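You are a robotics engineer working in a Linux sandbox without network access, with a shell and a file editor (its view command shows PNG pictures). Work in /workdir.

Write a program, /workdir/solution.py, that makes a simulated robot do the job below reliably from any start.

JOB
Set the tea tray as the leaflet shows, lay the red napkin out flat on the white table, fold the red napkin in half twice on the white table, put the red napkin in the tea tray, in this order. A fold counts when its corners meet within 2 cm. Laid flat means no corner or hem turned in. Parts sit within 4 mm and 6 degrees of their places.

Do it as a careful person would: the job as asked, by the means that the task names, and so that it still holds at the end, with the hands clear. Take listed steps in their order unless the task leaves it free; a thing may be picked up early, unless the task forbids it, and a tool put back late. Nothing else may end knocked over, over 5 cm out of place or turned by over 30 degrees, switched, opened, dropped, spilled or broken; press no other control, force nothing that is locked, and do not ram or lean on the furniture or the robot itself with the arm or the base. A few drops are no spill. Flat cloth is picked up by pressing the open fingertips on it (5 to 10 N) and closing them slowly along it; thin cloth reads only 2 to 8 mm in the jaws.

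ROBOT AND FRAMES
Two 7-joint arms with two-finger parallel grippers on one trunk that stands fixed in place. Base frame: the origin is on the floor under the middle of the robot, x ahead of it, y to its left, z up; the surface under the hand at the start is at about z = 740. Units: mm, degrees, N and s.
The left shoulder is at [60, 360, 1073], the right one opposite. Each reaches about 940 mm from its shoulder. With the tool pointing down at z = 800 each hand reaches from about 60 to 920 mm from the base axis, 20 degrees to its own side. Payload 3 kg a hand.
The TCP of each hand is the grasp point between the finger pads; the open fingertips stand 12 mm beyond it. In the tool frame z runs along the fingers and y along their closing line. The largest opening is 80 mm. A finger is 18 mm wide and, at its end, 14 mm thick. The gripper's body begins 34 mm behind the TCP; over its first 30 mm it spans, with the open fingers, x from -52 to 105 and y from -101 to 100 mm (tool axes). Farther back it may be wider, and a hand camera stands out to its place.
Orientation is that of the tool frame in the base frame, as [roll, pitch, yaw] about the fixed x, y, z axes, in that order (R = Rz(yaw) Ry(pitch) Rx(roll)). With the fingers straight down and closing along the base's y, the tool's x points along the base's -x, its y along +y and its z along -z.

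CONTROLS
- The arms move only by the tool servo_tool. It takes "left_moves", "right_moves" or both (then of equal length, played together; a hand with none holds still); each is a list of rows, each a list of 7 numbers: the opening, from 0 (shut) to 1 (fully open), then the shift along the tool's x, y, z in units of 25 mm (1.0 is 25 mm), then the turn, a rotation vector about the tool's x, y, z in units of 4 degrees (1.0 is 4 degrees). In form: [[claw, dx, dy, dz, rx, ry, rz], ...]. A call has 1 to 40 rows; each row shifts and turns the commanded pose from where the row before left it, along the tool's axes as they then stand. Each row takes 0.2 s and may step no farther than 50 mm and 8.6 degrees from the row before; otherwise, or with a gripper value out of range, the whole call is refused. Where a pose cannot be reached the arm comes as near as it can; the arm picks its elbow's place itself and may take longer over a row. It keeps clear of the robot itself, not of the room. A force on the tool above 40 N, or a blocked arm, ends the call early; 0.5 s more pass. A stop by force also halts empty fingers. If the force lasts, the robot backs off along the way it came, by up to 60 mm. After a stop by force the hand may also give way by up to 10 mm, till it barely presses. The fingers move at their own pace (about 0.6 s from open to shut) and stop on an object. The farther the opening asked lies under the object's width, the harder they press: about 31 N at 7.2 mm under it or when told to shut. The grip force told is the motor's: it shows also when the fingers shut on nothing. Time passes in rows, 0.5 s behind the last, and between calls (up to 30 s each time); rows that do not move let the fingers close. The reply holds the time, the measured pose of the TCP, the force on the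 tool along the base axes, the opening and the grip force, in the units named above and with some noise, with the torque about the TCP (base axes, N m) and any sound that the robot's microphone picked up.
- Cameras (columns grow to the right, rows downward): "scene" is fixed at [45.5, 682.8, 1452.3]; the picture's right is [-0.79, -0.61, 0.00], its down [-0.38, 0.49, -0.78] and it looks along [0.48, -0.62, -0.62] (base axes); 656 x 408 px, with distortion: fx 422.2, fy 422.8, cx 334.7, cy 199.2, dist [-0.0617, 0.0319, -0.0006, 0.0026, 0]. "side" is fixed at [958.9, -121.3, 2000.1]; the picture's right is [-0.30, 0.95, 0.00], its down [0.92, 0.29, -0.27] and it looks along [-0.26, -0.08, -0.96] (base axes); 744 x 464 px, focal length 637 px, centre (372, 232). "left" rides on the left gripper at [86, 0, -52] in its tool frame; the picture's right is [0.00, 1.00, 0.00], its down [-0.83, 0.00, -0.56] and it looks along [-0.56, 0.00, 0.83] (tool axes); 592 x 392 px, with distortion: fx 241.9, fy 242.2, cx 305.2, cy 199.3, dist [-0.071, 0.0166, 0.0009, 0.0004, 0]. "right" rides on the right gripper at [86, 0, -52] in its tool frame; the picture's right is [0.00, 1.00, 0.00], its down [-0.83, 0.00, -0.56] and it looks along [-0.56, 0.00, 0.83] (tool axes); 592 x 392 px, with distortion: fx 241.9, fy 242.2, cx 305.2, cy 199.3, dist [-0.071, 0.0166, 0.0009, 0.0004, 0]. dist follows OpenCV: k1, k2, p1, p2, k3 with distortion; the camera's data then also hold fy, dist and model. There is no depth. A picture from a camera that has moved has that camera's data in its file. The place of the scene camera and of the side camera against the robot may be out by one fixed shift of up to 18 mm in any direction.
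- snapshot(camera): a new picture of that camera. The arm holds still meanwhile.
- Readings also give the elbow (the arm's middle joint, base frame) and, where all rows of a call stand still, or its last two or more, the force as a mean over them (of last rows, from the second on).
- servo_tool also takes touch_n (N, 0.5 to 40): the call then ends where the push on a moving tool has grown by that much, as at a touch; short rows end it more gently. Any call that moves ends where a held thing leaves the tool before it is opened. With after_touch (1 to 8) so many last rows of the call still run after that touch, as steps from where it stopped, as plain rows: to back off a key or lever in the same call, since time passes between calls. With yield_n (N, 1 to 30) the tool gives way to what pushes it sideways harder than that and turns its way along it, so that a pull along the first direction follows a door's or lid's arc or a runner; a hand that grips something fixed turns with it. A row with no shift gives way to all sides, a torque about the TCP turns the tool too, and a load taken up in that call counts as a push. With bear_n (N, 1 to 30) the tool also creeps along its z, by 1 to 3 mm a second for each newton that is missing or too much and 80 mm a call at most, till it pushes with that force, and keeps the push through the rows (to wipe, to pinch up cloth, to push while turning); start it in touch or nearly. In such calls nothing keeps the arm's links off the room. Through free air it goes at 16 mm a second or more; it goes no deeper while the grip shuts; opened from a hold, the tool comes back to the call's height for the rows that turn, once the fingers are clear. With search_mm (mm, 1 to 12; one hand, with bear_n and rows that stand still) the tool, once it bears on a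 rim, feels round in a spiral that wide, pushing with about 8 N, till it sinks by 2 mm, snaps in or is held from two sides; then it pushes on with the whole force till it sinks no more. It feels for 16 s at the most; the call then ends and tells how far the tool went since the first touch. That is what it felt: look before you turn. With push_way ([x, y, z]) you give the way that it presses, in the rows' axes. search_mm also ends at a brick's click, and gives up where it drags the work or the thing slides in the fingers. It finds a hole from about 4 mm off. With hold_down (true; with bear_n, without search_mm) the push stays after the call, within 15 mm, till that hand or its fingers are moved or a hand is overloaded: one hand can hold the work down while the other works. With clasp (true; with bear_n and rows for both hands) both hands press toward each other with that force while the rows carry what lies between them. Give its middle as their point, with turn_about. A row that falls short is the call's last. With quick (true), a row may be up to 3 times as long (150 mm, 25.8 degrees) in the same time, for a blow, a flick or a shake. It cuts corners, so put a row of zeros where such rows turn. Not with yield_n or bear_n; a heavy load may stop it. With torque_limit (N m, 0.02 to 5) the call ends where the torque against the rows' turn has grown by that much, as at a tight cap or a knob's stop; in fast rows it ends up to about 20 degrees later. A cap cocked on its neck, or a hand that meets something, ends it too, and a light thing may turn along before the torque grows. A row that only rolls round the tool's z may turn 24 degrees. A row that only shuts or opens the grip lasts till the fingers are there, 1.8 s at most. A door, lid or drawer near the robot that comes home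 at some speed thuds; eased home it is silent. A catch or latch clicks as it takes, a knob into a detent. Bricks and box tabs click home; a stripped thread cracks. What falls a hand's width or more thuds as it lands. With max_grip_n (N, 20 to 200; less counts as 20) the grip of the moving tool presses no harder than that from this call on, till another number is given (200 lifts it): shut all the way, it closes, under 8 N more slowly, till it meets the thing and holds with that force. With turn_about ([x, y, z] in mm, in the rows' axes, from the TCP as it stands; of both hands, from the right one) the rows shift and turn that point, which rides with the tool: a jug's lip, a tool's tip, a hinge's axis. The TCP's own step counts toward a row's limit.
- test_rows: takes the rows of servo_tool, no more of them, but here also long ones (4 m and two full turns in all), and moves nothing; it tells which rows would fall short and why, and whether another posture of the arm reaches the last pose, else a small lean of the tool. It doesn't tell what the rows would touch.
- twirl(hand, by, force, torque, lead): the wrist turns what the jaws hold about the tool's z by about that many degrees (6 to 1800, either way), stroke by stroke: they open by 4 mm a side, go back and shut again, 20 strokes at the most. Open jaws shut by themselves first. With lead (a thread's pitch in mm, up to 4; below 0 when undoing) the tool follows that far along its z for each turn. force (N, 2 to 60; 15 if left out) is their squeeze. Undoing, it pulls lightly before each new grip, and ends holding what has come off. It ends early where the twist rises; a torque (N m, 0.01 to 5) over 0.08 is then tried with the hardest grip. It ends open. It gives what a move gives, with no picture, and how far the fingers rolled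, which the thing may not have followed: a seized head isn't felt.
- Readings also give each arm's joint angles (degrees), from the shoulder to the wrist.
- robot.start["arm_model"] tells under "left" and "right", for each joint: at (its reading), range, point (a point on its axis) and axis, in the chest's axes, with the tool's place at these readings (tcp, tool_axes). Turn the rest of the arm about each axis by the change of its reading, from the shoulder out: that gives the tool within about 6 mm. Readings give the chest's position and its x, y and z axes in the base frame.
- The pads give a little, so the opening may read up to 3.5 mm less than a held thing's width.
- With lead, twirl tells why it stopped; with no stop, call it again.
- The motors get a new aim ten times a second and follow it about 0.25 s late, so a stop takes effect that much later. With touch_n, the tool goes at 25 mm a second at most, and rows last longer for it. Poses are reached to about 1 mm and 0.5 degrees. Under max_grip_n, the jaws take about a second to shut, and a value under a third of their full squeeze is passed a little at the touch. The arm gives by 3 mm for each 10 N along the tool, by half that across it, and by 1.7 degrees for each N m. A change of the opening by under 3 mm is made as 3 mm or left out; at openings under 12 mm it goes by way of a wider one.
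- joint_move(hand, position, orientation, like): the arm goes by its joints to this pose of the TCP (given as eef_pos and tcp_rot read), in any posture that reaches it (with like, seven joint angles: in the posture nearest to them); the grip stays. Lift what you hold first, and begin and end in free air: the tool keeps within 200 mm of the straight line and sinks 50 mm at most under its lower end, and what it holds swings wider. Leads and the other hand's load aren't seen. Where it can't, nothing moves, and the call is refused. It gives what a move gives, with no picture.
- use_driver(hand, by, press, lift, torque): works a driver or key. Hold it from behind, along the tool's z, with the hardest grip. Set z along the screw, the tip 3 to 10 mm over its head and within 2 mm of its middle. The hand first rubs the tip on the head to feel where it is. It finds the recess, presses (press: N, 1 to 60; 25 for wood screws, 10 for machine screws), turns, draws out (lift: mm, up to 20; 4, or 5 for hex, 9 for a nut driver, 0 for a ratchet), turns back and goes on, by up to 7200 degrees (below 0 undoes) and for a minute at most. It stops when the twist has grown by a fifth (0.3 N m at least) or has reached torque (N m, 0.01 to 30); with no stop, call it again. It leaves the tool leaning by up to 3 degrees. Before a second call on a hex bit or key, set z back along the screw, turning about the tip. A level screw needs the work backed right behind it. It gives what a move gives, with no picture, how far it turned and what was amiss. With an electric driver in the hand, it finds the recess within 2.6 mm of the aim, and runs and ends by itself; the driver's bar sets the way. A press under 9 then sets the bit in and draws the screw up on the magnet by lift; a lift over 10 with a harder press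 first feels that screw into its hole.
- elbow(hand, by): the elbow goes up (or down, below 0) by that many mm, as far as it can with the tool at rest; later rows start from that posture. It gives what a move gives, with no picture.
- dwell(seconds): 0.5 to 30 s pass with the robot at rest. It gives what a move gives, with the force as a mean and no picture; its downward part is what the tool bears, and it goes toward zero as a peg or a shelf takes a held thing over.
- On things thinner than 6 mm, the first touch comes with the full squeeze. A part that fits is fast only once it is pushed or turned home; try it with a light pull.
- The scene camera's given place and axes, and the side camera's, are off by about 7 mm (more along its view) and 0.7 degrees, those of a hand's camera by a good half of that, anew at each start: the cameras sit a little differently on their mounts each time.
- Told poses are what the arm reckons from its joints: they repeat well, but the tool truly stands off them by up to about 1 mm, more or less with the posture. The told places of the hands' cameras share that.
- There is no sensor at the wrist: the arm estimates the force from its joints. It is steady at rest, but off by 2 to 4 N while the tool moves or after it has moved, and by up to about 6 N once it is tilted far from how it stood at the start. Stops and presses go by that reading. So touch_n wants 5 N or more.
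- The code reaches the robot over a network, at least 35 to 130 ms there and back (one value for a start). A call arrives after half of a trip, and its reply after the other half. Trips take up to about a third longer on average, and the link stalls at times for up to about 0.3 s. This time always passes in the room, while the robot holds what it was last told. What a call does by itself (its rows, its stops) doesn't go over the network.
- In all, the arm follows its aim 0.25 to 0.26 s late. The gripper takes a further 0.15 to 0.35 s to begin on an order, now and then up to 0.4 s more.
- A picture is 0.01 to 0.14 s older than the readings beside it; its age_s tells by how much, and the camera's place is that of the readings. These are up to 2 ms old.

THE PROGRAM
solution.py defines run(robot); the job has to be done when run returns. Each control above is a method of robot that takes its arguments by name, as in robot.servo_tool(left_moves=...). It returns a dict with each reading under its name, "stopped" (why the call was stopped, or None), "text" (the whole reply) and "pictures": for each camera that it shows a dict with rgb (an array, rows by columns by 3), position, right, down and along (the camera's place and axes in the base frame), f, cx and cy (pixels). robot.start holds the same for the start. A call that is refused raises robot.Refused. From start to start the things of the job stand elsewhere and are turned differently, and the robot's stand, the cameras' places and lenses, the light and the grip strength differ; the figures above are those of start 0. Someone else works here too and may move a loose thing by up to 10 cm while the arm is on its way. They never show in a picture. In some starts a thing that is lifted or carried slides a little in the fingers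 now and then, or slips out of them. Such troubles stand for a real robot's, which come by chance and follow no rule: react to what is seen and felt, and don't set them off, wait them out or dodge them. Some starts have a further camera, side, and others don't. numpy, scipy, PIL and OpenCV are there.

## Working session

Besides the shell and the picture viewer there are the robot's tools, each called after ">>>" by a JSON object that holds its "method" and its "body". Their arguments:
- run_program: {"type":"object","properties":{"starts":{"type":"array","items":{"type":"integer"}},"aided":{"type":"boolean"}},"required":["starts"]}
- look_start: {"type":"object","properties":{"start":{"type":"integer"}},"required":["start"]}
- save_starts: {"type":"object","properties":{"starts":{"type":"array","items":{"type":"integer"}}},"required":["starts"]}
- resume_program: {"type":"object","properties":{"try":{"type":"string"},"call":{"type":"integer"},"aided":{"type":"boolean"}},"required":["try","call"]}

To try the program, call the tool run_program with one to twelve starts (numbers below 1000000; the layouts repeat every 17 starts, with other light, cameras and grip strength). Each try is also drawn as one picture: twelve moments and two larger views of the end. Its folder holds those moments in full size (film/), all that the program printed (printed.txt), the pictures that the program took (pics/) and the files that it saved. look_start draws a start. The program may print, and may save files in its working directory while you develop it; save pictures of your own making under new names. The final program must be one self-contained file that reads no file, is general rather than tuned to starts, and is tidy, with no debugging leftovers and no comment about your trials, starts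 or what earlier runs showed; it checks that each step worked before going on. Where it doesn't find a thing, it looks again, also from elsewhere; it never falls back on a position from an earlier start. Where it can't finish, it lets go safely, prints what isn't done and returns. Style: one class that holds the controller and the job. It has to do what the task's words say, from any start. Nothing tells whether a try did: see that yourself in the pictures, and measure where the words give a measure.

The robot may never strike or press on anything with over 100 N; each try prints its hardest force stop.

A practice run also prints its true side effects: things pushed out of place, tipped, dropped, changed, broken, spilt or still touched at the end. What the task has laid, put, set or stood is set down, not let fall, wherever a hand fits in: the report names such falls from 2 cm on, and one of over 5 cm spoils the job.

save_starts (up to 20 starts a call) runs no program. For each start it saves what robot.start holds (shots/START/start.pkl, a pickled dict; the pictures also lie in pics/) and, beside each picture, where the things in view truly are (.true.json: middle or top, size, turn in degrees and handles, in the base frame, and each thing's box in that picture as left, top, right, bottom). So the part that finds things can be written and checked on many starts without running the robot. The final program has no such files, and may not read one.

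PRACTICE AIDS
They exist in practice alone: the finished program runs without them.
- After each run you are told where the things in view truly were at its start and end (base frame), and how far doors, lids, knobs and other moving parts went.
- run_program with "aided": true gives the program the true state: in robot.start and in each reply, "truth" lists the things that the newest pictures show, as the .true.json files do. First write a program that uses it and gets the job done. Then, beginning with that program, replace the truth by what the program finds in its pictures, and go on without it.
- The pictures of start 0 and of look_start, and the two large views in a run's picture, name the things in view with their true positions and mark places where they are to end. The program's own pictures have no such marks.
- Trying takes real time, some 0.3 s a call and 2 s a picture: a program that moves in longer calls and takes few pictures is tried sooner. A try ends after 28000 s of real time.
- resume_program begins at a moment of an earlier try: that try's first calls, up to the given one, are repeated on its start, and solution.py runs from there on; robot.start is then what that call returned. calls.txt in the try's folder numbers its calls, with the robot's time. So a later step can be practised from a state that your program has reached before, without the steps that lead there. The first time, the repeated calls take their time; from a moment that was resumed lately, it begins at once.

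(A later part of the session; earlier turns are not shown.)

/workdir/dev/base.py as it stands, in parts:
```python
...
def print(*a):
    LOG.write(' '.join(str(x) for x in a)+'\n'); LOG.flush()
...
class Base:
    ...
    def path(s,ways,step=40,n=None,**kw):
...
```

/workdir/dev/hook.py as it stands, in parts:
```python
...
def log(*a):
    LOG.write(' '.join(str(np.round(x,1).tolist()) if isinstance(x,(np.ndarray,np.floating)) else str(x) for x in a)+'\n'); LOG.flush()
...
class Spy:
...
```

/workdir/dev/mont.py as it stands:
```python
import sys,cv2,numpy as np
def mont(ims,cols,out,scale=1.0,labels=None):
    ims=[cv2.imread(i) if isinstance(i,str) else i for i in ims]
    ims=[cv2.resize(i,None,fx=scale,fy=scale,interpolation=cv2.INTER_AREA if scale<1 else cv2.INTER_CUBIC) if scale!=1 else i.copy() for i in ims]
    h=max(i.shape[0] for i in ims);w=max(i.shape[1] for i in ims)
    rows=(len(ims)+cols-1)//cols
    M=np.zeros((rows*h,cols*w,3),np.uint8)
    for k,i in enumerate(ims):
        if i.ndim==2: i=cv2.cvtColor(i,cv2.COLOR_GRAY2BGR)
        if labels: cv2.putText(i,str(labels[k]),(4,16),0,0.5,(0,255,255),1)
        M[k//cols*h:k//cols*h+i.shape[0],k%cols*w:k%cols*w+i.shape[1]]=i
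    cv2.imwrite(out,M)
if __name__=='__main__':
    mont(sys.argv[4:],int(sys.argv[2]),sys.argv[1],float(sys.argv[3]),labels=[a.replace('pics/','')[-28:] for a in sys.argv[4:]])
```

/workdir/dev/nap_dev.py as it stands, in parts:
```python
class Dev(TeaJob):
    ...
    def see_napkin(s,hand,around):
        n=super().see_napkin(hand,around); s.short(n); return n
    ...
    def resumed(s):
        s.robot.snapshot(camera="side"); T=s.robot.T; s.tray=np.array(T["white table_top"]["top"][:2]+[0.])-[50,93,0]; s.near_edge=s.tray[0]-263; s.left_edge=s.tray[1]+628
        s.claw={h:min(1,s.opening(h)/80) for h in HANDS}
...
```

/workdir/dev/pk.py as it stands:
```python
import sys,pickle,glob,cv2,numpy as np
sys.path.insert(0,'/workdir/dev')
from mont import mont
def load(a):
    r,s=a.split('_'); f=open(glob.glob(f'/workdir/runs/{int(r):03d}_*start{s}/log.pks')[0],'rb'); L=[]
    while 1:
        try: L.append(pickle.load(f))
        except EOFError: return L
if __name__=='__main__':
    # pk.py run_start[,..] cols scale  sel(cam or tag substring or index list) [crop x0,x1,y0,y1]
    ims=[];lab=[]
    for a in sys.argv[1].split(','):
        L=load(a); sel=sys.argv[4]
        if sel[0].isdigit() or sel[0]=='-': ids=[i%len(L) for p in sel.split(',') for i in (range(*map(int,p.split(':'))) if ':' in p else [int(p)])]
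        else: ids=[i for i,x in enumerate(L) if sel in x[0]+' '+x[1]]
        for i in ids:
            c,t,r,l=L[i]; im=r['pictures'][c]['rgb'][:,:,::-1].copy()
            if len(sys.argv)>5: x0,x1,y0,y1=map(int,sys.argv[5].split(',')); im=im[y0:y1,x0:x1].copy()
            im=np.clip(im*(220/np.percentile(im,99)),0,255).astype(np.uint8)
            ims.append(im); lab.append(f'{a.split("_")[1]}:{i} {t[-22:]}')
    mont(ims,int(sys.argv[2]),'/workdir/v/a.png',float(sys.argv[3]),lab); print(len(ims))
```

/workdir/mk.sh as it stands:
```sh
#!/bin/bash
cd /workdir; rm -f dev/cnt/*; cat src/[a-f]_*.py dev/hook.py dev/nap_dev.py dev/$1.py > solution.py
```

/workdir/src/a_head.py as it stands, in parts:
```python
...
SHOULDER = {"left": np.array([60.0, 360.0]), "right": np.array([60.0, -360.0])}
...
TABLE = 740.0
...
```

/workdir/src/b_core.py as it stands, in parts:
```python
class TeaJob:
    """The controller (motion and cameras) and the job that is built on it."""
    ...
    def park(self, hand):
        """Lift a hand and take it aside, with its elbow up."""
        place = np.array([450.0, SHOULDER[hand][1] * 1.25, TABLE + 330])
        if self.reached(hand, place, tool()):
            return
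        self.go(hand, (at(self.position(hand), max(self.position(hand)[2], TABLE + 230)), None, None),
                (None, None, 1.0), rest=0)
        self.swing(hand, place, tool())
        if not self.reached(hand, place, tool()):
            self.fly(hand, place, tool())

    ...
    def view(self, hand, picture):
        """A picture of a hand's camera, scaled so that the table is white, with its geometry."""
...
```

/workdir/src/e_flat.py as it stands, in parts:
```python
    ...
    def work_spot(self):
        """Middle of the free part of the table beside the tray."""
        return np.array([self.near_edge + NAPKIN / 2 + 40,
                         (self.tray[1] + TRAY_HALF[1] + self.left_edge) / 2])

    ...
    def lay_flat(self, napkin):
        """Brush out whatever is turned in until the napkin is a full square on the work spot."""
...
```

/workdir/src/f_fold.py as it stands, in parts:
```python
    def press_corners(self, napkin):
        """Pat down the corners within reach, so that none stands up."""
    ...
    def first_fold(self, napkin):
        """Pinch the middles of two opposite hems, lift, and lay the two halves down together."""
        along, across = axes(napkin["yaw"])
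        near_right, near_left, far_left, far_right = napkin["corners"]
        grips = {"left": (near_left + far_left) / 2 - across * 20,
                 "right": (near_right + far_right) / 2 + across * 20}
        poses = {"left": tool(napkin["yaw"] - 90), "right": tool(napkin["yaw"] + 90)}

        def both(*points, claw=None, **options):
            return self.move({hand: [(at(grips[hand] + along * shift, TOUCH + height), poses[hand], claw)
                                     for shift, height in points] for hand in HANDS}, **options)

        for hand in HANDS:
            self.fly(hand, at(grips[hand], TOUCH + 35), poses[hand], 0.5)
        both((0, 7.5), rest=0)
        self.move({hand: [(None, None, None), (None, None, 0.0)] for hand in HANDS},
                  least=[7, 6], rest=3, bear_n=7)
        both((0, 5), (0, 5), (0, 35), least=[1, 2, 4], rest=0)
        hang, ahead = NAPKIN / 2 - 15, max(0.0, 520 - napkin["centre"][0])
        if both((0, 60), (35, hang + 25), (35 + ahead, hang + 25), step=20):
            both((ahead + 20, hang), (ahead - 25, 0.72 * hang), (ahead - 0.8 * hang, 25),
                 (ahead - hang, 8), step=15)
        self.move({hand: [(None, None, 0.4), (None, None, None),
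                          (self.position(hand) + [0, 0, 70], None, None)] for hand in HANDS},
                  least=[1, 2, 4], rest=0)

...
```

View /workdir/v/a.png

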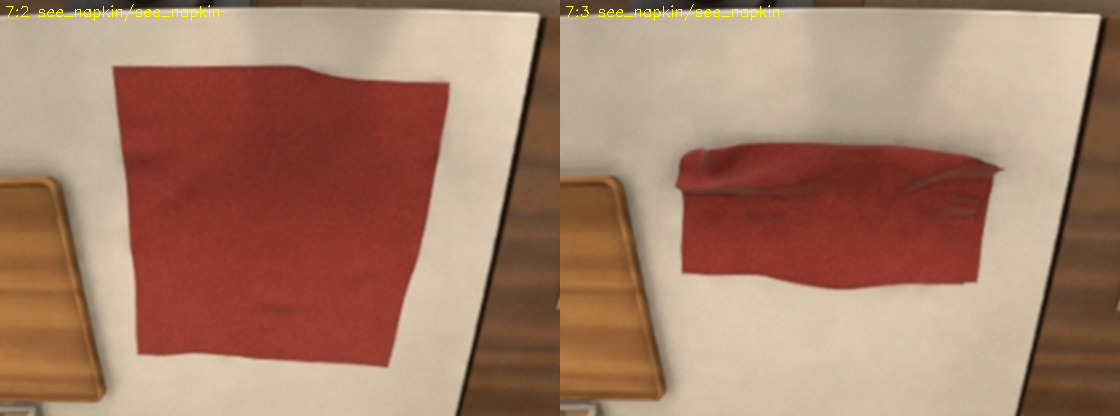

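```bash
cd /workdir; for s in 0 1 2 3 4 5 6 7 8 9 10 11; do echo $s $(grep -E "^VAR" runs/022_start$s/log.txt) $(grep -E "^OPEN" runs/022_start$s/log.txt | head -1) $(grep -E "^C fold1" runs/022_start$s/log.txt | cut -c9-55); done; python3 - <<'E'
import sys; sys.path.insert(0,'dev')
from pk import load
from mont import mont
import numpy as np,cv2
ims=[];lab=[]
for s in (0,1,2,4,5,8,9,11):
    L=load(f'22_{s}')
    i=[k for k,x in enumerate(L) if 'midfold' in x[1]][0]
    j=[k for k in range(i,len(L)) if L[k][0]=='left' and 'see_' in L[k][1]][0]
    im=L[j][2]['pictures']['left']['rgb'][10:190,160:450,::-1]
    im=np.clip(im*(250/np.percentile(im,99)),0,255).astype(np.uint8)
    ims.append(im); lab.append(f"{s}")
mont(ims,4,'v/a.png',1.2,lab)
E
```

```text
0 VAR 0 80 50 call 59 OPEN [2.4, 2.2, 2.2, 2.2, 2.2, 2.2] top-bottom [3, -6] [6, -6] top 764.0 [79.9, 79.
1 VAR 1 80 50 call 63 OPEN [3.3, 3.3, 2.3, 2.3, 2.3, 2.3] top-bottom [1, -8] [3, -8] top 765.0 [79.9, 79.
2 VAR 2 40 50 call 61 OPEN [2.0, 2.2, 2.0, 2.2, 2.0, 2.2] top-bottom [7, -8] [5, -7] top 756.0 [80.0, 80.
3 VAR 3 80 70 call 65 OPEN [2.4, 2.4, 2.4, 2.2, 2.4, 2.2] top-bottom [4, -5] [0, -7] top 765.0 [79.9, 79.
4 VAR 4 40 70 call 61 OPEN [1.9, 2.0, 1.9, 2.0, 1.9, 2.0] top-bottom [7, -6] [5, -6] top 756.0 [80.1, 79.
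5 VAR 5 40 50 call 83 OPEN [2.0, 2.0, 2.0, 2.0, 2.0, 2.0] top-bottom [8, -5] [3, -7] top 754.0 [80.0, 80.
6 VAR 6 40 50 call 57 OPEN [2.0, 2.0, 2.0, 2.0, 2.0, 2.0] top-bottom [6, -6] [3, -6] top 754.0 [80.0, 80.
7 VAR 7 40 70 call 53 OPEN [1.9, 2.2, 1.9, 2.2, 1.9, 2.2]
8 VAR 8 40 70 call 61 OPEN [1.8, 2.1, 1.8, 2.1, 1.8, 2.1] top-bottom [4, -8] [4, -9] top 757.0 [80.1, 80.
9 VAR 9 80 70 call 55 OPEN [2.2, 2.6, 2.2, 2.6, 2.2, 2.6] top-bottom [6, -7] [6, -4] top 758.0 [79.9, 79.
10 VAR 10 80 50 call 61 OPEN [2.3, 4.3, 2.3, 2.6, 2.3, 2.6] top-bottom [101, -51] [4, 1] top 768.0 [79.9, 7
11 VAR 11 80 70 call 53 OPEN [2.5, 4.9, 2.3, 2.2, 2.3, 2.2] top-bottom [2, -5] [4, -5] top 764.0 [80.0, 80.
```

View /workdir/v/a.png

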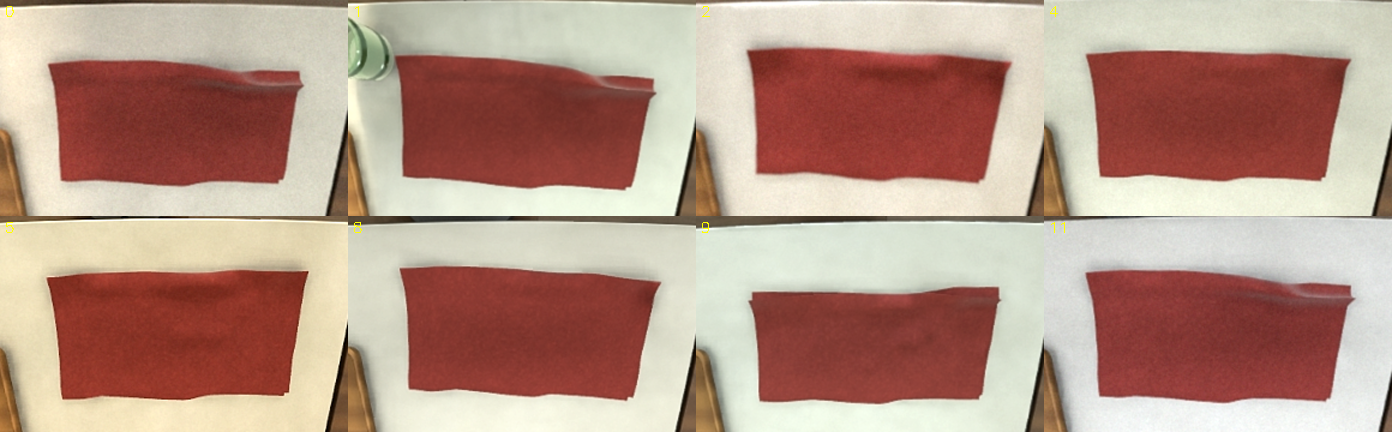

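```bash
cd /workdir; python3 - <<'E'
s=open('src/f_fold.py').read()
s=s.replace("if both((0, 60), (35, hang + 25), (35 + ahead, hang + 25), step=20):","if both((0, 60), (0, hang + 50), (35 + ahead, hang + 50), (35 + ahead, hang + 25), step=20):")
open('src/f_fold.py','w').write(s)
s=open('src/b_core.py').read()
s=s.replace("np.array([450.0, SHOULDER[hand][1] * 1.25, TABLE + 330])","np.array([400.0, SHOULDER[hand][1] * (1.8 if hand == \"left\" else 1.25), TABLE + 330])")
open('src/b_core.py','w').write(s)
E
cat > dev/e20.py <<'E'
def run(robot):
    s=Dev(Spy(robot)); s.resumed(); s.park('right')
    for k in range(4):
        n=s.lay_flat(s.see_napkin('left',s.work_spot())); s.press_corners(n); n=s.see_napkin('left',s.work_spot()); log('FLAT',s.robot.n)
        s.first_fold(n); s.park('right'); n=s.see_napkin('left',s.work_spot()); log('FOLD1',s.robot.n)
E
./mk.sh e20
```

```text
(no output)
```

>>> {"method": "resume_program", "body": {"try": "022_start7", "call": 53, "aided": true}}

```text
start 7: the program crashed; ended at 545 s after 197 calls; force stops 0; side effects: none; picture: runs/033_start7/film.png
truly, at the start (base frame, mm): tea glass middle [322.0, 116.0, 784.0], turned -125.0 degrees; tea infuser middle [422.0, -413.0, 776.0], turned 170.0 degrees; sugar pot middle [341.0, -216.0, 768.0], turned 89.0 degrees; sugar pot lid middle [290.0, 19.0, 756.0], turned -133.0 degrees; milk jug middle [325.0, -80.0, 774.0], turned 97.0 degrees; red napkin middle [443.0, 328.0, 744.0], its own corners [[479.0, 292.0, 741.0], [579.0, 486.0, 741.0], [406.0, 302.0, 741.0], [301.0, 178.0, 741.0]], 70% lying open; white table top [575.0, -17.0, 740.0], turned 90.0 degrees; tea tray top [525.0, -62.0, 747.0], turned -90.0 degrees; leaflet middle [782.0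, -232.0, 873.0], turned -88.0 degrees; tea tray middle [525.0, -110.0, 750.0], turned -90.0 degrees
truly, at the end (base frame, mm): tea glass middle [611.0, -239.0, 791.0], turned -125.0 degrees; tea infuser middle [422.0, -413.0, 776.0], turned 170.0 degrees; sugar pot middle [341.0, -216.0, 768.0], turned 89.0 degrees; sugar pot lid middle [438.0, -238.0, 763.0], turned -133.0 degrees; milk jug middle [325.0, -80.0, 774.0], turned 97.0 degrees; red napkin middle [415.0, 302.0, 741.0], its own corners [[465.0, 141.0, 742.0], [450.0, 455.0, 742.0], [510.0, 463.0, 741.0], [520.0, 149.0, 742.0]], 61% lying open; white table top [575.0, -17.0, 740.0], turned 90.0 degrees; tea tray top [525.0, -62.0, 747.0], turned -90.0 degrees
truly, parts that move: pizza box lid flap turns from 90 (shut) to 0 (open) degrees: 0 at the start, 0 to 0 on the way, 0 at the end; pizza box right lid wing turns from 90 (shut) to 0 (open) degrees: 0 at the start, 0 to 0 on the way, 0 at the end; pizza box lid turns from 90 (shut) to 0 (open) degrees: 0 at the start, 0 to 0 on the way, 0 at the end; pizza box left lid wing turns from 90 (shut) to 0 (open) degrees: 0 at the start, 0 to 0 on the way, 0 at the end; pizza box right back ear turns from 90 (shut) to 0 (open) degrees: 0 at the start, 0 to 0 on the way, 0 at the end
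Traceback (most recent call last):
  File "solution.py", line 487, in run
    n=s.lay_flat(s.see_napkin('left',s.work_spot())); s.press_corners(n); n=s.see_napkin('left',s.work_spot()); log('FLAT',s.robot.n)
  File "solution.py", line 306, in lay_flat
    raise RuntimeError("the napkin does not lie flat")
RuntimeError: the napkin does not lie flat
```

```bash
cd /workdir; for r in runs/033*; do echo == $r; grep -E "^[A-Z]|STOP|TEXT" $r/log.txt | cut -c1-200 | head -70; tail -3 $r/printed.txt; done
```

```text
== runs/033_start7
N c[-67. 400.] yaw -3.5 size [313. 315.] gap 10 area 0.97 | (-19,-306,1) (0,0,1) (-312,24,8) (-326,-286,1) top 748.0 max 441
N c[-68. 400.] yaw -3.5 size [314. 315.] gap 10 area 0.97 | (-19,-306,1) (0,0,1) (-312,25,3) (-326,-286,1) top 745.0 max 442
FLAT 15
N c[-74. 406.] yaw -4.5 size [159. 318.] gap 11 area 0.49 | (-13,-308,2) (0,0,2) (7,7,1) (-14,-304,1) top 758.0 max 316
FOLD1 27
N c[-74. 406.] yaw -4.5 size [159. 318.] gap 11 area 0.49 | (-13,-308,2) (0,0,2) (7,7,1) (-14,-304,1) top 758.0 max 316
N c[-103.  398.] yaw -14.0 size [160. 319.] gap 12 area 0.50 | (-64,-301,2) (0,0,2) (9,7,1) (-62,-298,1) top 757.0 max 317
N c[-51. 398.] yaw 0.0 size [160. 318.] gap 12 area 0.49 | (10,-312,2) (0,0,2) (6,8,1) (11,-308,1) top 757.0 max 320
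N c[-71. 405.] yaw 8.0 size [165. 319.] gap 12 area 0.50 | (48,-299,2) (0,0,2) (10,11,1) (50,-299,2) top 756.0 max 313
N c[-72. 405.] yaw 8.0 size [165. 319.] gap 12 area 0.50 | (48,-299,2) (0,0,2) (10,11,1) (50,-299,2) top 756.0 max 313
N c[-72. 405.] yaw 8.0 size [164. 319.] gap 12 area 0.50 | (48,-299,2) (0,0,2) (10,11,1) (50,-299,2) top 756.0 max 313
N c[-72. 405.] yaw 8.0 size [164. 319.] gap 12 area 0.50 | (48,-299,2) (0,0,2) (10,11,1) (50,-299,2) top 756.0 max 313
N c[-91. 391.] yaw 0.0 size [166. 322.] gap 10 area 0.52 | (4,-305,2) (0,0,2) (11,10,1) (14,-304,2) top 755.0 max 315
N c[-48. 407.] yaw 0.0 size [166. 320.] gap 10 area 0.51 | (3,-307,2) (0,0,2) (12,11,1) (13,-306,2) top 756.0 max 318
N c[-58. 413.] yaw 6.5 size [172. 322.] gap 17 area 0.53 | (37,-310,2) (0,0,2) (27,3,1) (47,-310,2) top 755.0 max 314
N c[-57. 413.] yaw 7.0 size [172. 322.] gap 19 area 0.53 | (37,-310,2) (0,0,2) (27,3,1) (47,-310,2) top 755.0 max 314
N c[-58. 413.] yaw 6.5 size [172. 322.] gap 17 area 0.53 | (37,-310,2) (0,0,2) (27,3,1) (47,-310,2) top 755.0 max 314
N c[-58. 413.] yaw 6.5 size [172. 322.] gap 17 area 0.53 | (37,-310,2) (0,0,2) (27,3,1) (47,-310,2) top 755.0 max 314
N c[-60. 410.] yaw 3.5 size [175. 323.] gap 11 area 0.55 | (22,-314,2) (0,0,2) (26,7,1) (45,-306,2) top 755.0 max 321
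N c[-96. 411.] yaw 6.5 size [177. 323.] gap 12 area 0.54 | (38,-306,2) (0,0,2) (26,7,1) (61,-297,2) top 755.0 max 313
N c[-50. 408.] yaw 0.0 size [174. 318.] gap 10 area 0.54 | (3,-313,2) (0,0,2) (25,6,1) (26,-307,2) top 755.0 max 320
N c[-49. 409.] yaw 0.0 size [176. 320.] gap 12 area 0.54 | (3,-313,2) (0,0,2) (25,6,1) (26,-307,2) top 755.0 max 320
N c[-50. 408.] yaw 0.0 size [174. 318.] gap 10 area 0.54 | (3,-313,2) (0,0,2) (25,6,1) (26,-307,2) top 755.0 max 320
N c[-50. 409.] yaw 0.0 size [174. 320.] gap 10 area 0.54 | (3,-313,2) (0,0,2) (25,6,1) (26,-307,2) top 755.0 max 320
N c[-50. 408.] yaw 0.0 size [174. 318.] gap 10 area 0.54 | (3,-313,2) (0,0,2) (25,6,1) (26,-307,2) top 755.0 max 320
N c[-90. 409.] yaw 0.0 size [176. 322.] gap 10 area 0.55 | (1,-306,2) (0,0,2) (27,6,1) (25,-301,2) top 754.0 max 313
N c[-92. 410.] yaw 1.5 size [177. 321.] gap 13 area 0.55 | (6,-310,2) (0,0,2) (27,6,1) (30,-305,2) top 754.0 max 317
N c[-93. 410.] yaw 1.5 size [176. 320.] gap 12 area 0.55 | (6,-310,2) (0,0,2) (27,6,1) (30,-305,2) top 754.0 max 317
N c[-92. 409.] yaw 1.5 size [176. 321.] gap 10 area 0.55 | (6,-310,2) (0,0,2) (27,6,1) (30,-305,2) top 754.0 max 317
N c[-93. 409.] yaw 1.5 size [176. 321.] gap 12 area 0.55 | (6,-310,2) (0,0,2) (27,6,1) (30,-305,2) top 754.0 max 317
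N c[-93. 409.] yaw 1.5 size [176. 321.] gap 12 area 0.55 | (6,-310,2) (0,0,2) (27,6,1) (30,-305,2) top 754.0 max 317
N c[-130.  409.] yaw 0.5 size [178. 321.] gap 12 area 0.55 | (1,-302,2) (0,0,2) (32,8,1) (28,-301,2) top 755.0 max 312
N c[-49. 406.] yaw 0.0 size [178. 318.] gap 12 area 0.55 | (-1,-306,2) (0,0,2) (32,9,1) (27,-306,2) top 756.0 max 317
N c[-49. 406.] yaw 0.0 size [178. 316.] gap 12 area 0.55 | (-1,-306,2) (0,0,2) (32,9,1) (27,-306,2) top 756.0 max 317
N c[-49. 406.] yaw 0.0 size [178. 316.] gap 12 area 0.55 | (-1,-306,2) (0,0,2) (32,9,1) (27,-306,2) top 756.0 max 317
N c[-49. 406.] yaw 0.0 size [178. 318.] gap 12 area 0.55 | (-1,-306,2) (0,0,2) (32,9,1) (27,-306,2) top 756.0 max 317
N c[-67. 397.] yaw -7.5 size [184. 327.] gap 17 area 0.57 | (-53,-305,1) (0,0,2) (33,13,1) (2,-297,2) top 756.0 max 329
N c[-69. 398.] yaw -8.0 size [186. 326.] gap 17 area 0.58 | (-51,-302,2) (0,0,2) (36,15,1) (5,-295,2) top 756.0 max 329
N c[-91. 410.] yaw 0.0 size [188. 326.] gap 15 area 0.59 | (-6,-306,2) (0,0,2) (40,18,1) (48,-294,2) top 756.0 max 327
N c[-91. 410.] yaw 0.0 size [188. 326.] gap 15 area 0.59 | (-6,-306,2) (0,0,2) (40,18,1) (48,-294,2) top 756.0 max 327
N c[-91. 410.] yaw 0.0 size [188. 326.] gap 15 area 0.59 | (-6,-306,2) (0,0,2) (40,18,1) (48,-294,2) top 756.0 max 327
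N c[-91. 410.] yaw 0.0 size [188. 326.] gap 15 area 0.59 | (-6,-306,2) (0,0,2) (40,18,1) (48,-294,2) top 756.0 max 327
N c[-91. 411.] yaw 0.0 size [188. 324.] gap 14 area 0.59 | (-8,-306,2) (0,0,2) (40,18,1) (48,-294,2) top 756.0 max 328
N c[-91. 411.] yaw 0.0 size [188. 324.] gap 14 area 0.59 | (-8,-306,2) (0,0,2) (40,18,1) (48,-294,2) top 755.0 max 328
N c[-93. 413.] yaw 2.5 size [192. 323.] gap 12 area 0.60 | (15,-314,2) (0,0,2) (60,8,1) (70,-306,2) top 756.0 max 325
N c[-94. 413.] yaw 2.5 size [191. 322.] gap 11 area 0.60 | (15,-314,2) (0,0,2) (60,8,1) (70,-306,2) top 756.0 max 325
  File "solution.py", line 306, in lay_flat
    raise RuntimeError("the napkin does not lie flat")
RuntimeError: the napkin does not lie flat
```

```bash
cd /workdir; cat dev/cam.py dev/calib.py dev/ring.py dev/e5.py; ls runs/006*
```

```text
import numpy as np, cv2, json
class Cam:
    def __init__(s,p):
        if isinstance(p,str):
            d=json.load(open(p[:-4]+'.json')); d['rgb']=cv2.imread(p)[:,:,::-1].copy(); p=d
        s.rgb=p['rgb']; s.C=np.array(p['position'],float); s.R=np.array([p['right'],p['down'],p['along']],float)
        u,_,vt=np.linalg.svd(s.R); s.R=u@vt
        s.K=np.array([[p['f'],0,p['cx']],[0,p.get('fy',p['f']),p['cy']],[0,0,1.]]); s.d=np.array(p.get('dist',[0]*5),float)
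    def proj(s,P):
        P=np.asarray(P,float); q=(P-s.C)@s.R.T; z=np.maximum(q[...,2],1e-3); x=q[...,0]/z; y=q[...,1]/z
        r2=np.minimum(x*x+y*y,4); k1,k2,p1,p2,k3=s.d; g=1+k1*r2+k2*r2*r2
        return np.stack([s.K[0,0]*(x*g+2*p1*x*y+p2*(r2+2*x*x))+s.K[0,2],s.K[1,1]*(y*g+p1*(r2+2*y*y)+2*p2*x*y)+s.K[1,2]],-1)
    def ray(s,uv):
        n=cv2.undistortPointsIter(np.asarray(uv,float).reshape(-1,1,2),s.K,s.d,None,None,(3,30,1e-6)).reshape(-1,2)
        return np.c_[n,np.ones(len(n))]@s.R
    def hit(s,uv,z):
        r=s.ray(uv); return s.C+r*((z-s.C[2])/r[:,2])[:,None]
    def top(s,x0,x1,y0,y1,z,res=1.0):
        X,Y=np.meshgrid(np.arange(x1,x0,-res),np.arange(y1,y0,-res),indexing='ij')
        uv=s.proj(np.stack([X,Y,np.full_like(X,z)],-1)).astype(np.float32)
        return cv2.remap(s.rgb,uv[...,0],uv[...,1],cv2.INTER_CUBIC)
import sys,pickle; sys.path.insert(0,'/workdir/dev')
from cam import *; from mont import mont
from scipy.optimize import least_squares
from scipy.spatial.transform import Rotation as Rot
from scipy.ndimage import map_coordinates, gaussian_filter1d
import copy
def fixed(c,m):
    d=copy.copy(c); d.C=c.C+m[:3]@c.R; d.R=Rot.from_rotvec(np.radians(m[3:6])).as_matrix()@c.R; return d
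def outline(p,hx=135,hy=185,z=759):
    P=[];N=[]
    for s in(-1,1):
        for t in np.arange(-165,166,8.): P.append([s*hx,t]);N.append([s,0])
        for t in np.arange(-116,117,8.): P.append([t,s*hy]);N.append([0,s])
    a=np.radians(p[2]);R=np.array([[np.cos(a),-np.sin(a)],[np.sin(a),np.cos(a)]])
    P=np.array(P)@R.T+p[:2];N=np.array(N)@R.T
    return np.c_[P,np.full(len(P),z)],np.c_[N,np.zeros(len(P))]
def edges(c,P,N,rng):
    uv=c.proj(P); T=np.c_[-N[:,1],N[:,0],N[:,2]]; t=c.proj(P+T)-uv; t/=np.linalg.norm(t,axis=1)[:,None]+1e-9
    n=np.c_[t[:,1],-t[:,0]]; n*=np.sign(((c.proj(P+N)-uv)*n).sum(1))[:,None]
    s=np.arange(-rng-4,rng+4.01,.25)
    q=uv[:,None,None]+s[None,:,None,None]*n[:,None,None]+np.arange(-2,3)[None,None,:,None]*t[:,None,None]
    im=c.rgb.astype(np.float32)
    pr=np.stack([map_coordinates(im[...,k],[q[...,1],q[...,0]],order=1).mean(2) for k in range(3)],-1)
    g=gaussian_filter1d(pr[...,2]+pr[...,1],3,axis=1,order=1)
    wood=(pr[...,0]-pr[...,2])/(pr.sum(-1)+10)
    dw=np.roll(wood,14,1)-np.roll(wood,-14,1)
    sc=g*(dw>0.1); sc[:,:16]=0; sc[:,-16:]=0
    i=sc.argmax(1); k=np.arange(len(i)); i=np.clip(i,1,len(s)-2)
    a,b,d=g[k,i-1],g[k,i],g[k,i+1]; off=np.clip(.5*(a-d)/(a-2*b+d-1e-9),-1,1)
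    e=uv+(s[i]+off*.25)[:,None]*n
    ok=(sc[k,i]>2)&(uv[:,0]>10)&(uv[:,0]<582)&(uv[:,1]>10)&(uv[:,1]<380)&~((uv[:,1]>255)&(abs(abs(uv[:,0]-305)-115-np.maximum(uv[:,1]-290,0)*1.0)<55))
    return e,n,ok
def fit(cams,p0,free=False,verbose=False):
    x=np.r_[p0,np.zeros(6),135,185,759.]
    sig=np.r_[1e3,1e3,1e3,3,3,3,.4,.4,.4,*((5,5,5) if free else (1e-3,1e-3,1e-3))]; x0=x.copy()
    for rng in(14,6,3,3):
        P,N=outline(x[:3],*x[9:]); E=[edges(fixed(c,x[3:9]),P,N,rng) for c in cams]
        def res(x):
            P,N=outline(x[:3],*x[9:])
            return np.concatenate([((fixed(c,x[3:9]).proj(P)-e)*n).sum(1)[ok] for c,(e,n,ok) in zip(cams,E)]+[(x-x0)/sig*.3])
        r=least_squares(res,x,loss='soft_l1',f_scale=.5); x=r.x
    if verbose:
        P,N=outline(x[:3],*x[9:])
        print('  per view',[(int(ok.sum()),round(float(np.median(abs(((fixed(c,x[3:9]).proj(P)-e)*n).sum(1)[ok]))),2)) for c,(e,n,ok) in zip(cams,E)])
    return x
if __name__=='__main__':
  np.set_printoptions(precision=2,suppress=True,linewidth=200)
  for s,p0 in((6,[625,-210,0]),(10,[675,-210,0])):
    L=pickle.load(open(f'runs/005_start{s}/log.pkl','rb')); cams=[Cam(r['pictures']['right']) for c,t,r,l in L]
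    print('age',[r['pictures']['right']['age_s'] for c,t,r,l in L[:6]], [np.round(np.linalg.norm(Cam(r['pictures']['right']).C-l['right_eef_pos']-Rot.from_euler('xyz',l['right_tcp_rot'],degrees=True).apply([86,0,-52])),1).item() for c,t,r,l in L[:9]])
    for ids,free in(([0,1,2,3,4,5,6,7,8],1),([0,1,2,3,5,6,7],1),([0,1,2,3,5,6,7],0),([0,1,2],0),([0,1,3],0),([1,2,3],0),([0,7,3],0),([3,5,6,2],0)):
        print(ids,fit([cams[i] for i in ids],np.array(p0,float),free,len(ids)>8))
import sys,pickle; sys.path.insert(0,'/workdir/dev')
from calib import *
np.set_printoptions(precision=2,suppress=True,linewidth=200)
for s,p0 in((6,[625,-210,0]),(10,[675,-210,0])):
    L=pickle.load(open(f'runs/005_start{s}/log.pkl','rb')); cams=[Cam(r['pictures']['right']) for c,t,r,l in L]
    x=fit([cams[i] for i in(0,1,2,3,5,6,7)],np.array(p0,float),1)
    cs=[fixed(c,x[3:9]) for c in cams[:8]]
    a=np.radians(np.arange(0,360,6)); U=np.c_[np.cos(a),np.sin(a),0*a]
    from scipy.optimize import minimize
    from scipy.ndimage import gaussian_filter
    ims=[gaussian_filter(np.log(c.rgb.astype(float).sum(2)+10),.6) for c in cs]
    def smp(c,im,P):
        q=c.proj(P); return map_coordinates(im,[q[:,1],q[:,0]],order=1,mode='nearest')
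    for dx in(85,0,-85):
        def cost(p):
            t=0
            for c,im in zip(cs,ims):
                C=np.array([p[0],p[1],p[2]]); v=((c.C-C)[:2]@U[:,:2].T)/np.linalg.norm(c.C-C)
                t+=((smp(c,im,C+U*(p[3]+.6))-smp(c,im,C+U*(p[3]-.6)))*(v<-.1)).sum()+((smp(c,im,C+U*(p[4]-.6))-smp(c,im,C+U*(p[4]+.6)))*(v>.1)).sum()
            return -t
        r=minimize(cost,[x[0]+dx,x[1]-131,755,30,35],method='Powell'); q=r.x
        a_=np.radians(x[2]); R=np.array([[np.cos(a_),-np.sin(a_)],[np.sin(a_),np.cos(a_)]])
        print(s,(q[:2]-x[:2])@R,q[2:],x[-1],r.fun)
PARTS=[('tea glass',68,0,86.5,7),('tea infuser',72,0,86.5,35),('sugar pot',44,-8,0,7),('sugar pot lid',26,0,0,56),('milk jug',54,0,-86.5,7)]
def still(b,h,n=2): b.path({h:[(None,None,None)]},n=[n])
def goto(b,h,pts,step=45,**kw):
    way=pts+[(pts[-1][0],pts[-1][1],None)]*1
    n=b.counts(h,way,step); n[-1]=2
    b.path({h:way},n=n,**kw)
def run(robot):
    b=Base(robot); L=layout(b)
    T=b.truth(robot.start); tray=np.array(T['tea tray']['centre'])
    def look(tag):
        r=b.snap('right',tag); T.update(b.truth(r)); return r
    goto(b,'left',[([520,400,1060],tool(0,20),1)]); b.snap('left','survey')
    goto(b,'right',[([520,-230,1080],tool(0,20),1)]); look('survey')
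    if L in(0,1,2):
        for t in(.5,.5,1):
            b.last=robot.dwell(seconds=t); print('dwell',b.pos('right'),b.last['right_tcp_rot'],look('dwell')['pictures']['right']['position'])
    for tag,(dx,dy,z,yaw,tilt) in [('over',(-130,120,980,0,20)),('over',(-130,-140,980,0,20)),('tray',(-20,-100,910,-60,15)),('tray',(-10,-70,920,0,25)),('tray',(-10,-60,920,90,20))]:
        goto(b,'right',[(tray+[dx,dy,z-750],tool(yaw,tilt),1)]); r=look(tag)
        print('cam',r['pictures']['right']['position'])
    for name,hz,tilt,rx,seat in PARTS:
        Q=tool(0,tilt); H=T[name]['size'][2]; w=.55 if 'lid' in name else 1
        for k in range(3):
            c=np.array(T[name]['centre'])
            goto(b,'right',[(P3(b.pos('right'),max(b.pos('right')[2],890)),None,None),(P3(c,890),Q,w),(P3(c,740+H+45),Q,w)]); look('hover '+name)
            if np.linalg.norm(np.array(T[name]['centre'])-c)>2: print('MOVED',name,c,T[name]['centre']); continue
            goto(b,'right',[(P3(c,740+hz),Q,w)],step=15); look('at '+name)
            if np.linalg.norm(np.array(T[name]['centre'])-c)>2: print('MOVED late',name,c,T[name]['centre']); continue
            break
        b.path({'right':[(None,None,0),(None,None,0)]},n=[1,1]); look('grip '+name)
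        def rel(tag):
            t=T[name]; print('HELD',tag,name,np.round(np.array(t['centre'])-b.pos('right')+[0,0,hz-H/2],1),'tilt',t['tilt'],'open',b.last['right_opening'])
        rel('grip')
        goto(b,'right',[(P3(c,740+hz+25),Q,0)],step=15); look('lift '+name); rel('lift')
        goal=np.array(T['tea tray']['centre'])+[rx,-129,0]
        up=740+hz+115
        goto(b,'right',[(P3(c,up),Q,0),(P3(goal,up),Q,0),(P3(goal,740+hz+seat+(75 if 'inf' in name else 25)),Q,0)],step=30); look('above '+name); rel('above')
        b.go('right',P3(goal,740+hz+seat-4),Q,step=4,touch_n=6); look('down '+name); rel('down')
        print('SEAT',name,b.pos('right')[2]-740-hz,T[name]['centre'],goal)
        b.path({'right':[(None,None,w),(None,None,w)]},n=[2,1])
        goto(b,'right',[(P3(goal,900),Q,w)],step=30); look('done '+name)
        print('DONE',name,np.array(T[name]['centre'])-goal,T[name]['tilt'],T[name]['foot_top_z'])
    goto(b,'right',[(tray+[-60,-40,170],tool(0,10),1)]); look('final')
runs/006_start17:
calls.txt
film
film.png
log.pkl
log.txt
pics
printed.txt
solution.py

runs/006_start18:
calls.txt
film
film.png
log.pkl
log.txt
pics
printed.txt
solution.py

runs/006_start19:
calls.txt
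film
film.png
log.pkl
log.txt
pics
printed.txt
solution.py

runs/006_start20:
calls.txt
film
film.png
log.pkl
log.txt
pics
printed.txt
solution.py

runs/006_start24:
calls.txt
film
film.png
log.pkl
log.txt
pics
printed.txt
solution.py

runs/006_start26:
calls.txt
film
film.png
log.pkl
log.txt
pics
printed.txt
solution.py

runs/006_start28:
calls.txt
film
film.png
log.pkl
log.txt
pics
printed.txt
solution.py

runs/006_start31:
calls.txt
film
film.png
log.pkl
log.txt
pics
printed.txt
solution.py
```

```bash
cd /workdir; cat > dev/off.py <<'E'
"""offline access to the job class"""
import glob,pickle,numpy as np,cv2,sys
sys.path.insert(0,'/workdir/dev')
from mont import mont
src=''.join(open(f).read() for f in sorted(glob.glob('/workdir/src/[a-f]_*.py')))
exec(compile(src,'src','exec'),globals())
class R: start={}
def job(): return TeaJob(R)
def old(s): return pickle.load(open(f'/workdir/runs/006_start{s}/log.pkl','rb'))
def load(r,s):
    f=open(glob.glob(f'/workdir/runs/{int(r):03d}_*start{s}/log.pks')[0],'rb'); L=[]
    while 1:
        try: L.append(pickle.load(f))
        except EOFError: return L
def tr(r): return {x['name']+('_top' if 'top' in x else ''):x for x in r.get('truth') or []}
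def show(v): return np.clip(v['rgb'][:,:,::-1]*220,0,255).astype(np.uint8).copy()
OLD=(17,18,19,20,24,26,28,31)
np.set_printoptions(precision=1,suppress=True,linewidth=200)
E
python3 - <<'E'
import sys; sys.path.insert(0,'dev')
from off import *
L=old(24); print([(i,x[1]) for i,x in enumerate(L)])
j=job(); ids=[0,1,2,3,4,5,6,7,14]
mont([show(j.view(L[i][0],L[i][2]['pictures'][L[i][0]])) for i in ids],3,'v/a.png',.8,[L[i][1] for i in ids])
E
```

```text
[(0, 'survey'), (1, 'survey'), (2, 'over'), (3, 'over'), (4, 'tray'), (5, 'tray'), (6, 'tray'), (7, 'hover tea glass'), (8, 'at tea glass'), (9, 'grip tea glass'), (10, 'lift tea glass'), (11, 'above tea glass'), (12, 'down tea glass'), (13, 'done tea glass'), (14, 'hover tea infuser'), (15, 'at tea infuser'), (16, 'grip tea infuser'), (17, 'lift tea infuser'), (18, 'above tea infuser'), (19, 'down tea infuser'), (20, 'done tea infuser'), (21, 'hover sugar pot'), (22, 'at sugar pot'), (23, 'grip sugar pot'), (24, 'lift sugar pot'), (25, 'above sugar pot'), (26, 'down sugar pot'), (27, 'done sugar pot'), (28, 'hover sugar pot lid'), (29, 'at sugar pot lid'), (30, 'grip sugar pot lid'), (31, 'lift sugar pot lid'), (32, 'above sugar pot lid'), (33, 'down sugar pot lid'), (34, 'done sugar pot lid'), (35, 'hover milk jug'), (36, 'at milk jug'), (37, 'grip milk jug'), (38, 'lift milk jug'), (39, 'above milk jug'), (40, 'down milk jug'), (41, 'done milk jug'), (42, 'final')]
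```

View /workdir/v/a.png

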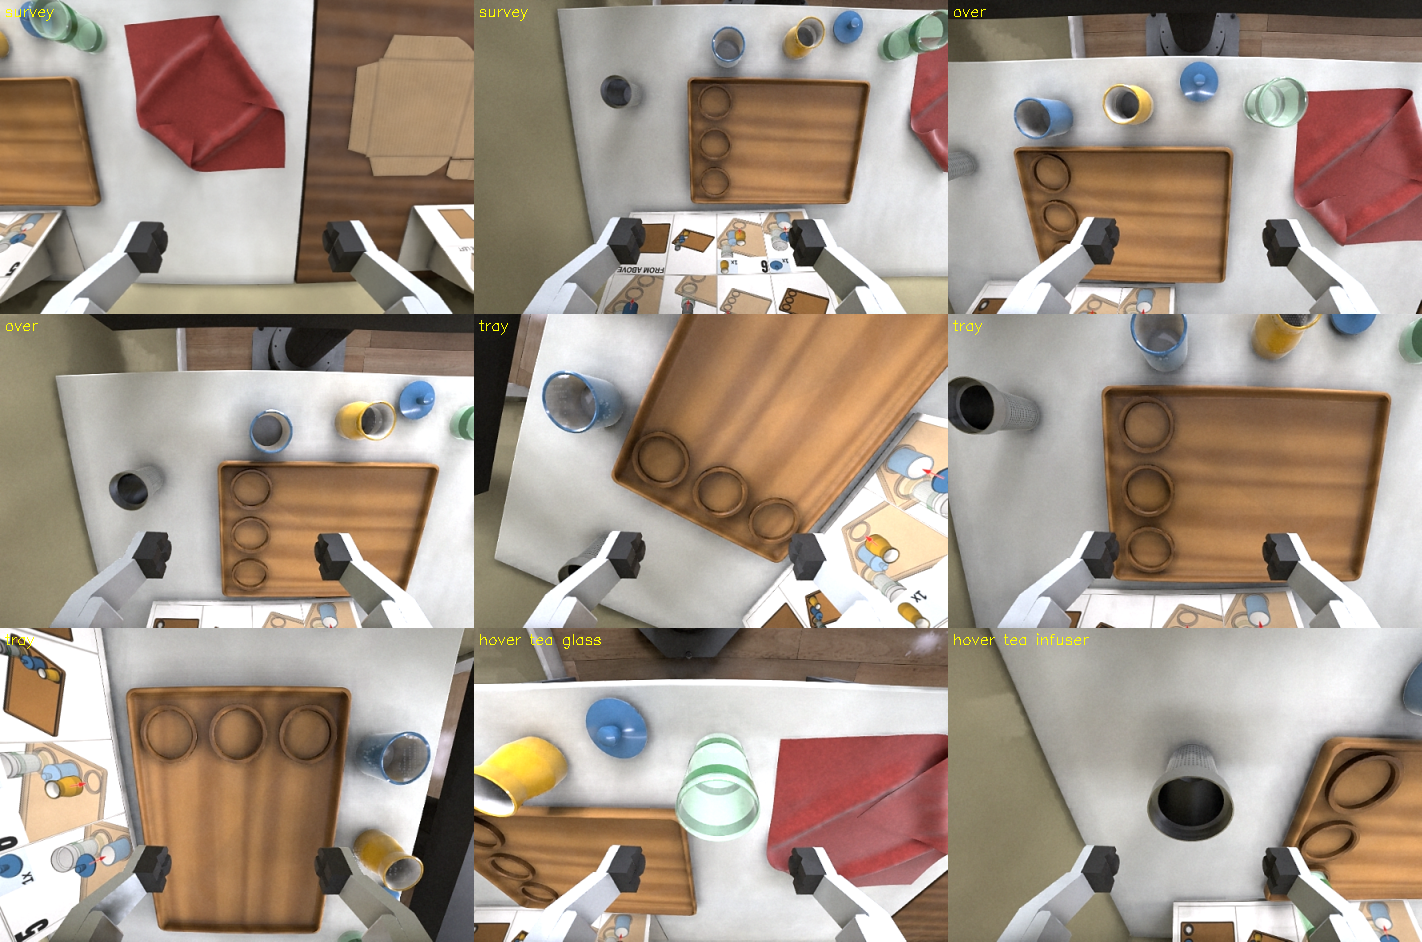

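```bash
cd /workdir; grep -hE "MOVED" runs/006*/printed.txt; python3 - <<'E'
import sys; sys.path.insert(0,'dev')
from off import *
HZ={'tea glass':68,'tea infuser':72,'sugar pot':44,'sugar pot lid':26,'milk jug':54}
for s in OLD:
    out=[]
    for c,t,r,l in old(s):
        k,_,n=t.partition(' ')
        if k in('lift','above','down') and n in tr(r):
            x=tr(r)[n]; d=np.array(x['centre'])-l['right_eef_pos']+[0,0,HZ[n]-x['size'][2]/2]
            if np.abs(d).max()>2.5 or x['tilt']>2 or (l['stopped'] and k!='down'): out.append(f"{t} {d} tilt {x['tilt']} open {l['right_opening']} {str(l['stopped'])[:150]}")
    print(s,*out,sep='\n   ')
E
grep -h STOP runs/022_start[12]/log.txt | cut -c1-260 | head -5
```

```text
17
   lift sugar pot lid [-1.8  0.7 -6. ] tilt 3 open 16.4 None
   above sugar pot lid [-1.3  0.7 -6.2] tilt 2 open 16.4 None
   down sugar pot lid [-1.2 -0.2 -5.6] tilt 0 open 16.4 stopped in row 8 (right hand): the force on the tool changed by as much as was asked; the commanded pose now lies on the row's line, as far along as t
18
   lift sugar pot lid [-1.6 -1.2 -6.2] tilt 4 open 16.3 None
   above sugar pot lid [-1.6 -0.4 -6.4] tilt 2 open 16.3 None
   down sugar pot lid [-1.8 -0.6 -6.2] tilt 1 open 16.3 stopped in row 8 (right hand): the force on the tool changed by as much as was asked; the commanded pose now lies on the row's line, as far along as t
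19
20
24
   lift sugar pot lid [-1.1  0.7 -7.2] tilt 1 open 16.1 None
   above sugar pot lid [-0.3  1.3 -7.3] tilt 0 open 16.1 None
   down sugar pot lid [ 0.1  0.6 -7.8] tilt 0 open 16.1 stopped in row 7 (right hand): the force on the tool changed by as much as was asked; the commanded pose now lies on the row's line, as far along as t
26
   lift sugar pot lid [-2.2  0.6 -6.2] tilt 4 open 16.2 None
   above sugar pot lid [-2.1  1.  -6.3] tilt 2 open 16.2 None
   down sugar pot lid [-2.   0.6 -5.7] tilt 1 open 16.2 stopped in row 8 (right hand): the force on the tool changed by as much as was asked; the commanded pose now lies on the row's line, as far along as t
28
31
  #4 [10] setup right n=18 [521.2, -52.1, 900.3] [179.8, -0.1, 180.0] F [-0.4, 0.1, 0.0] open 3.3 STOP stopped in row 4 (right hand): the held thing left the tool; the commanded pose is now the measured one
```

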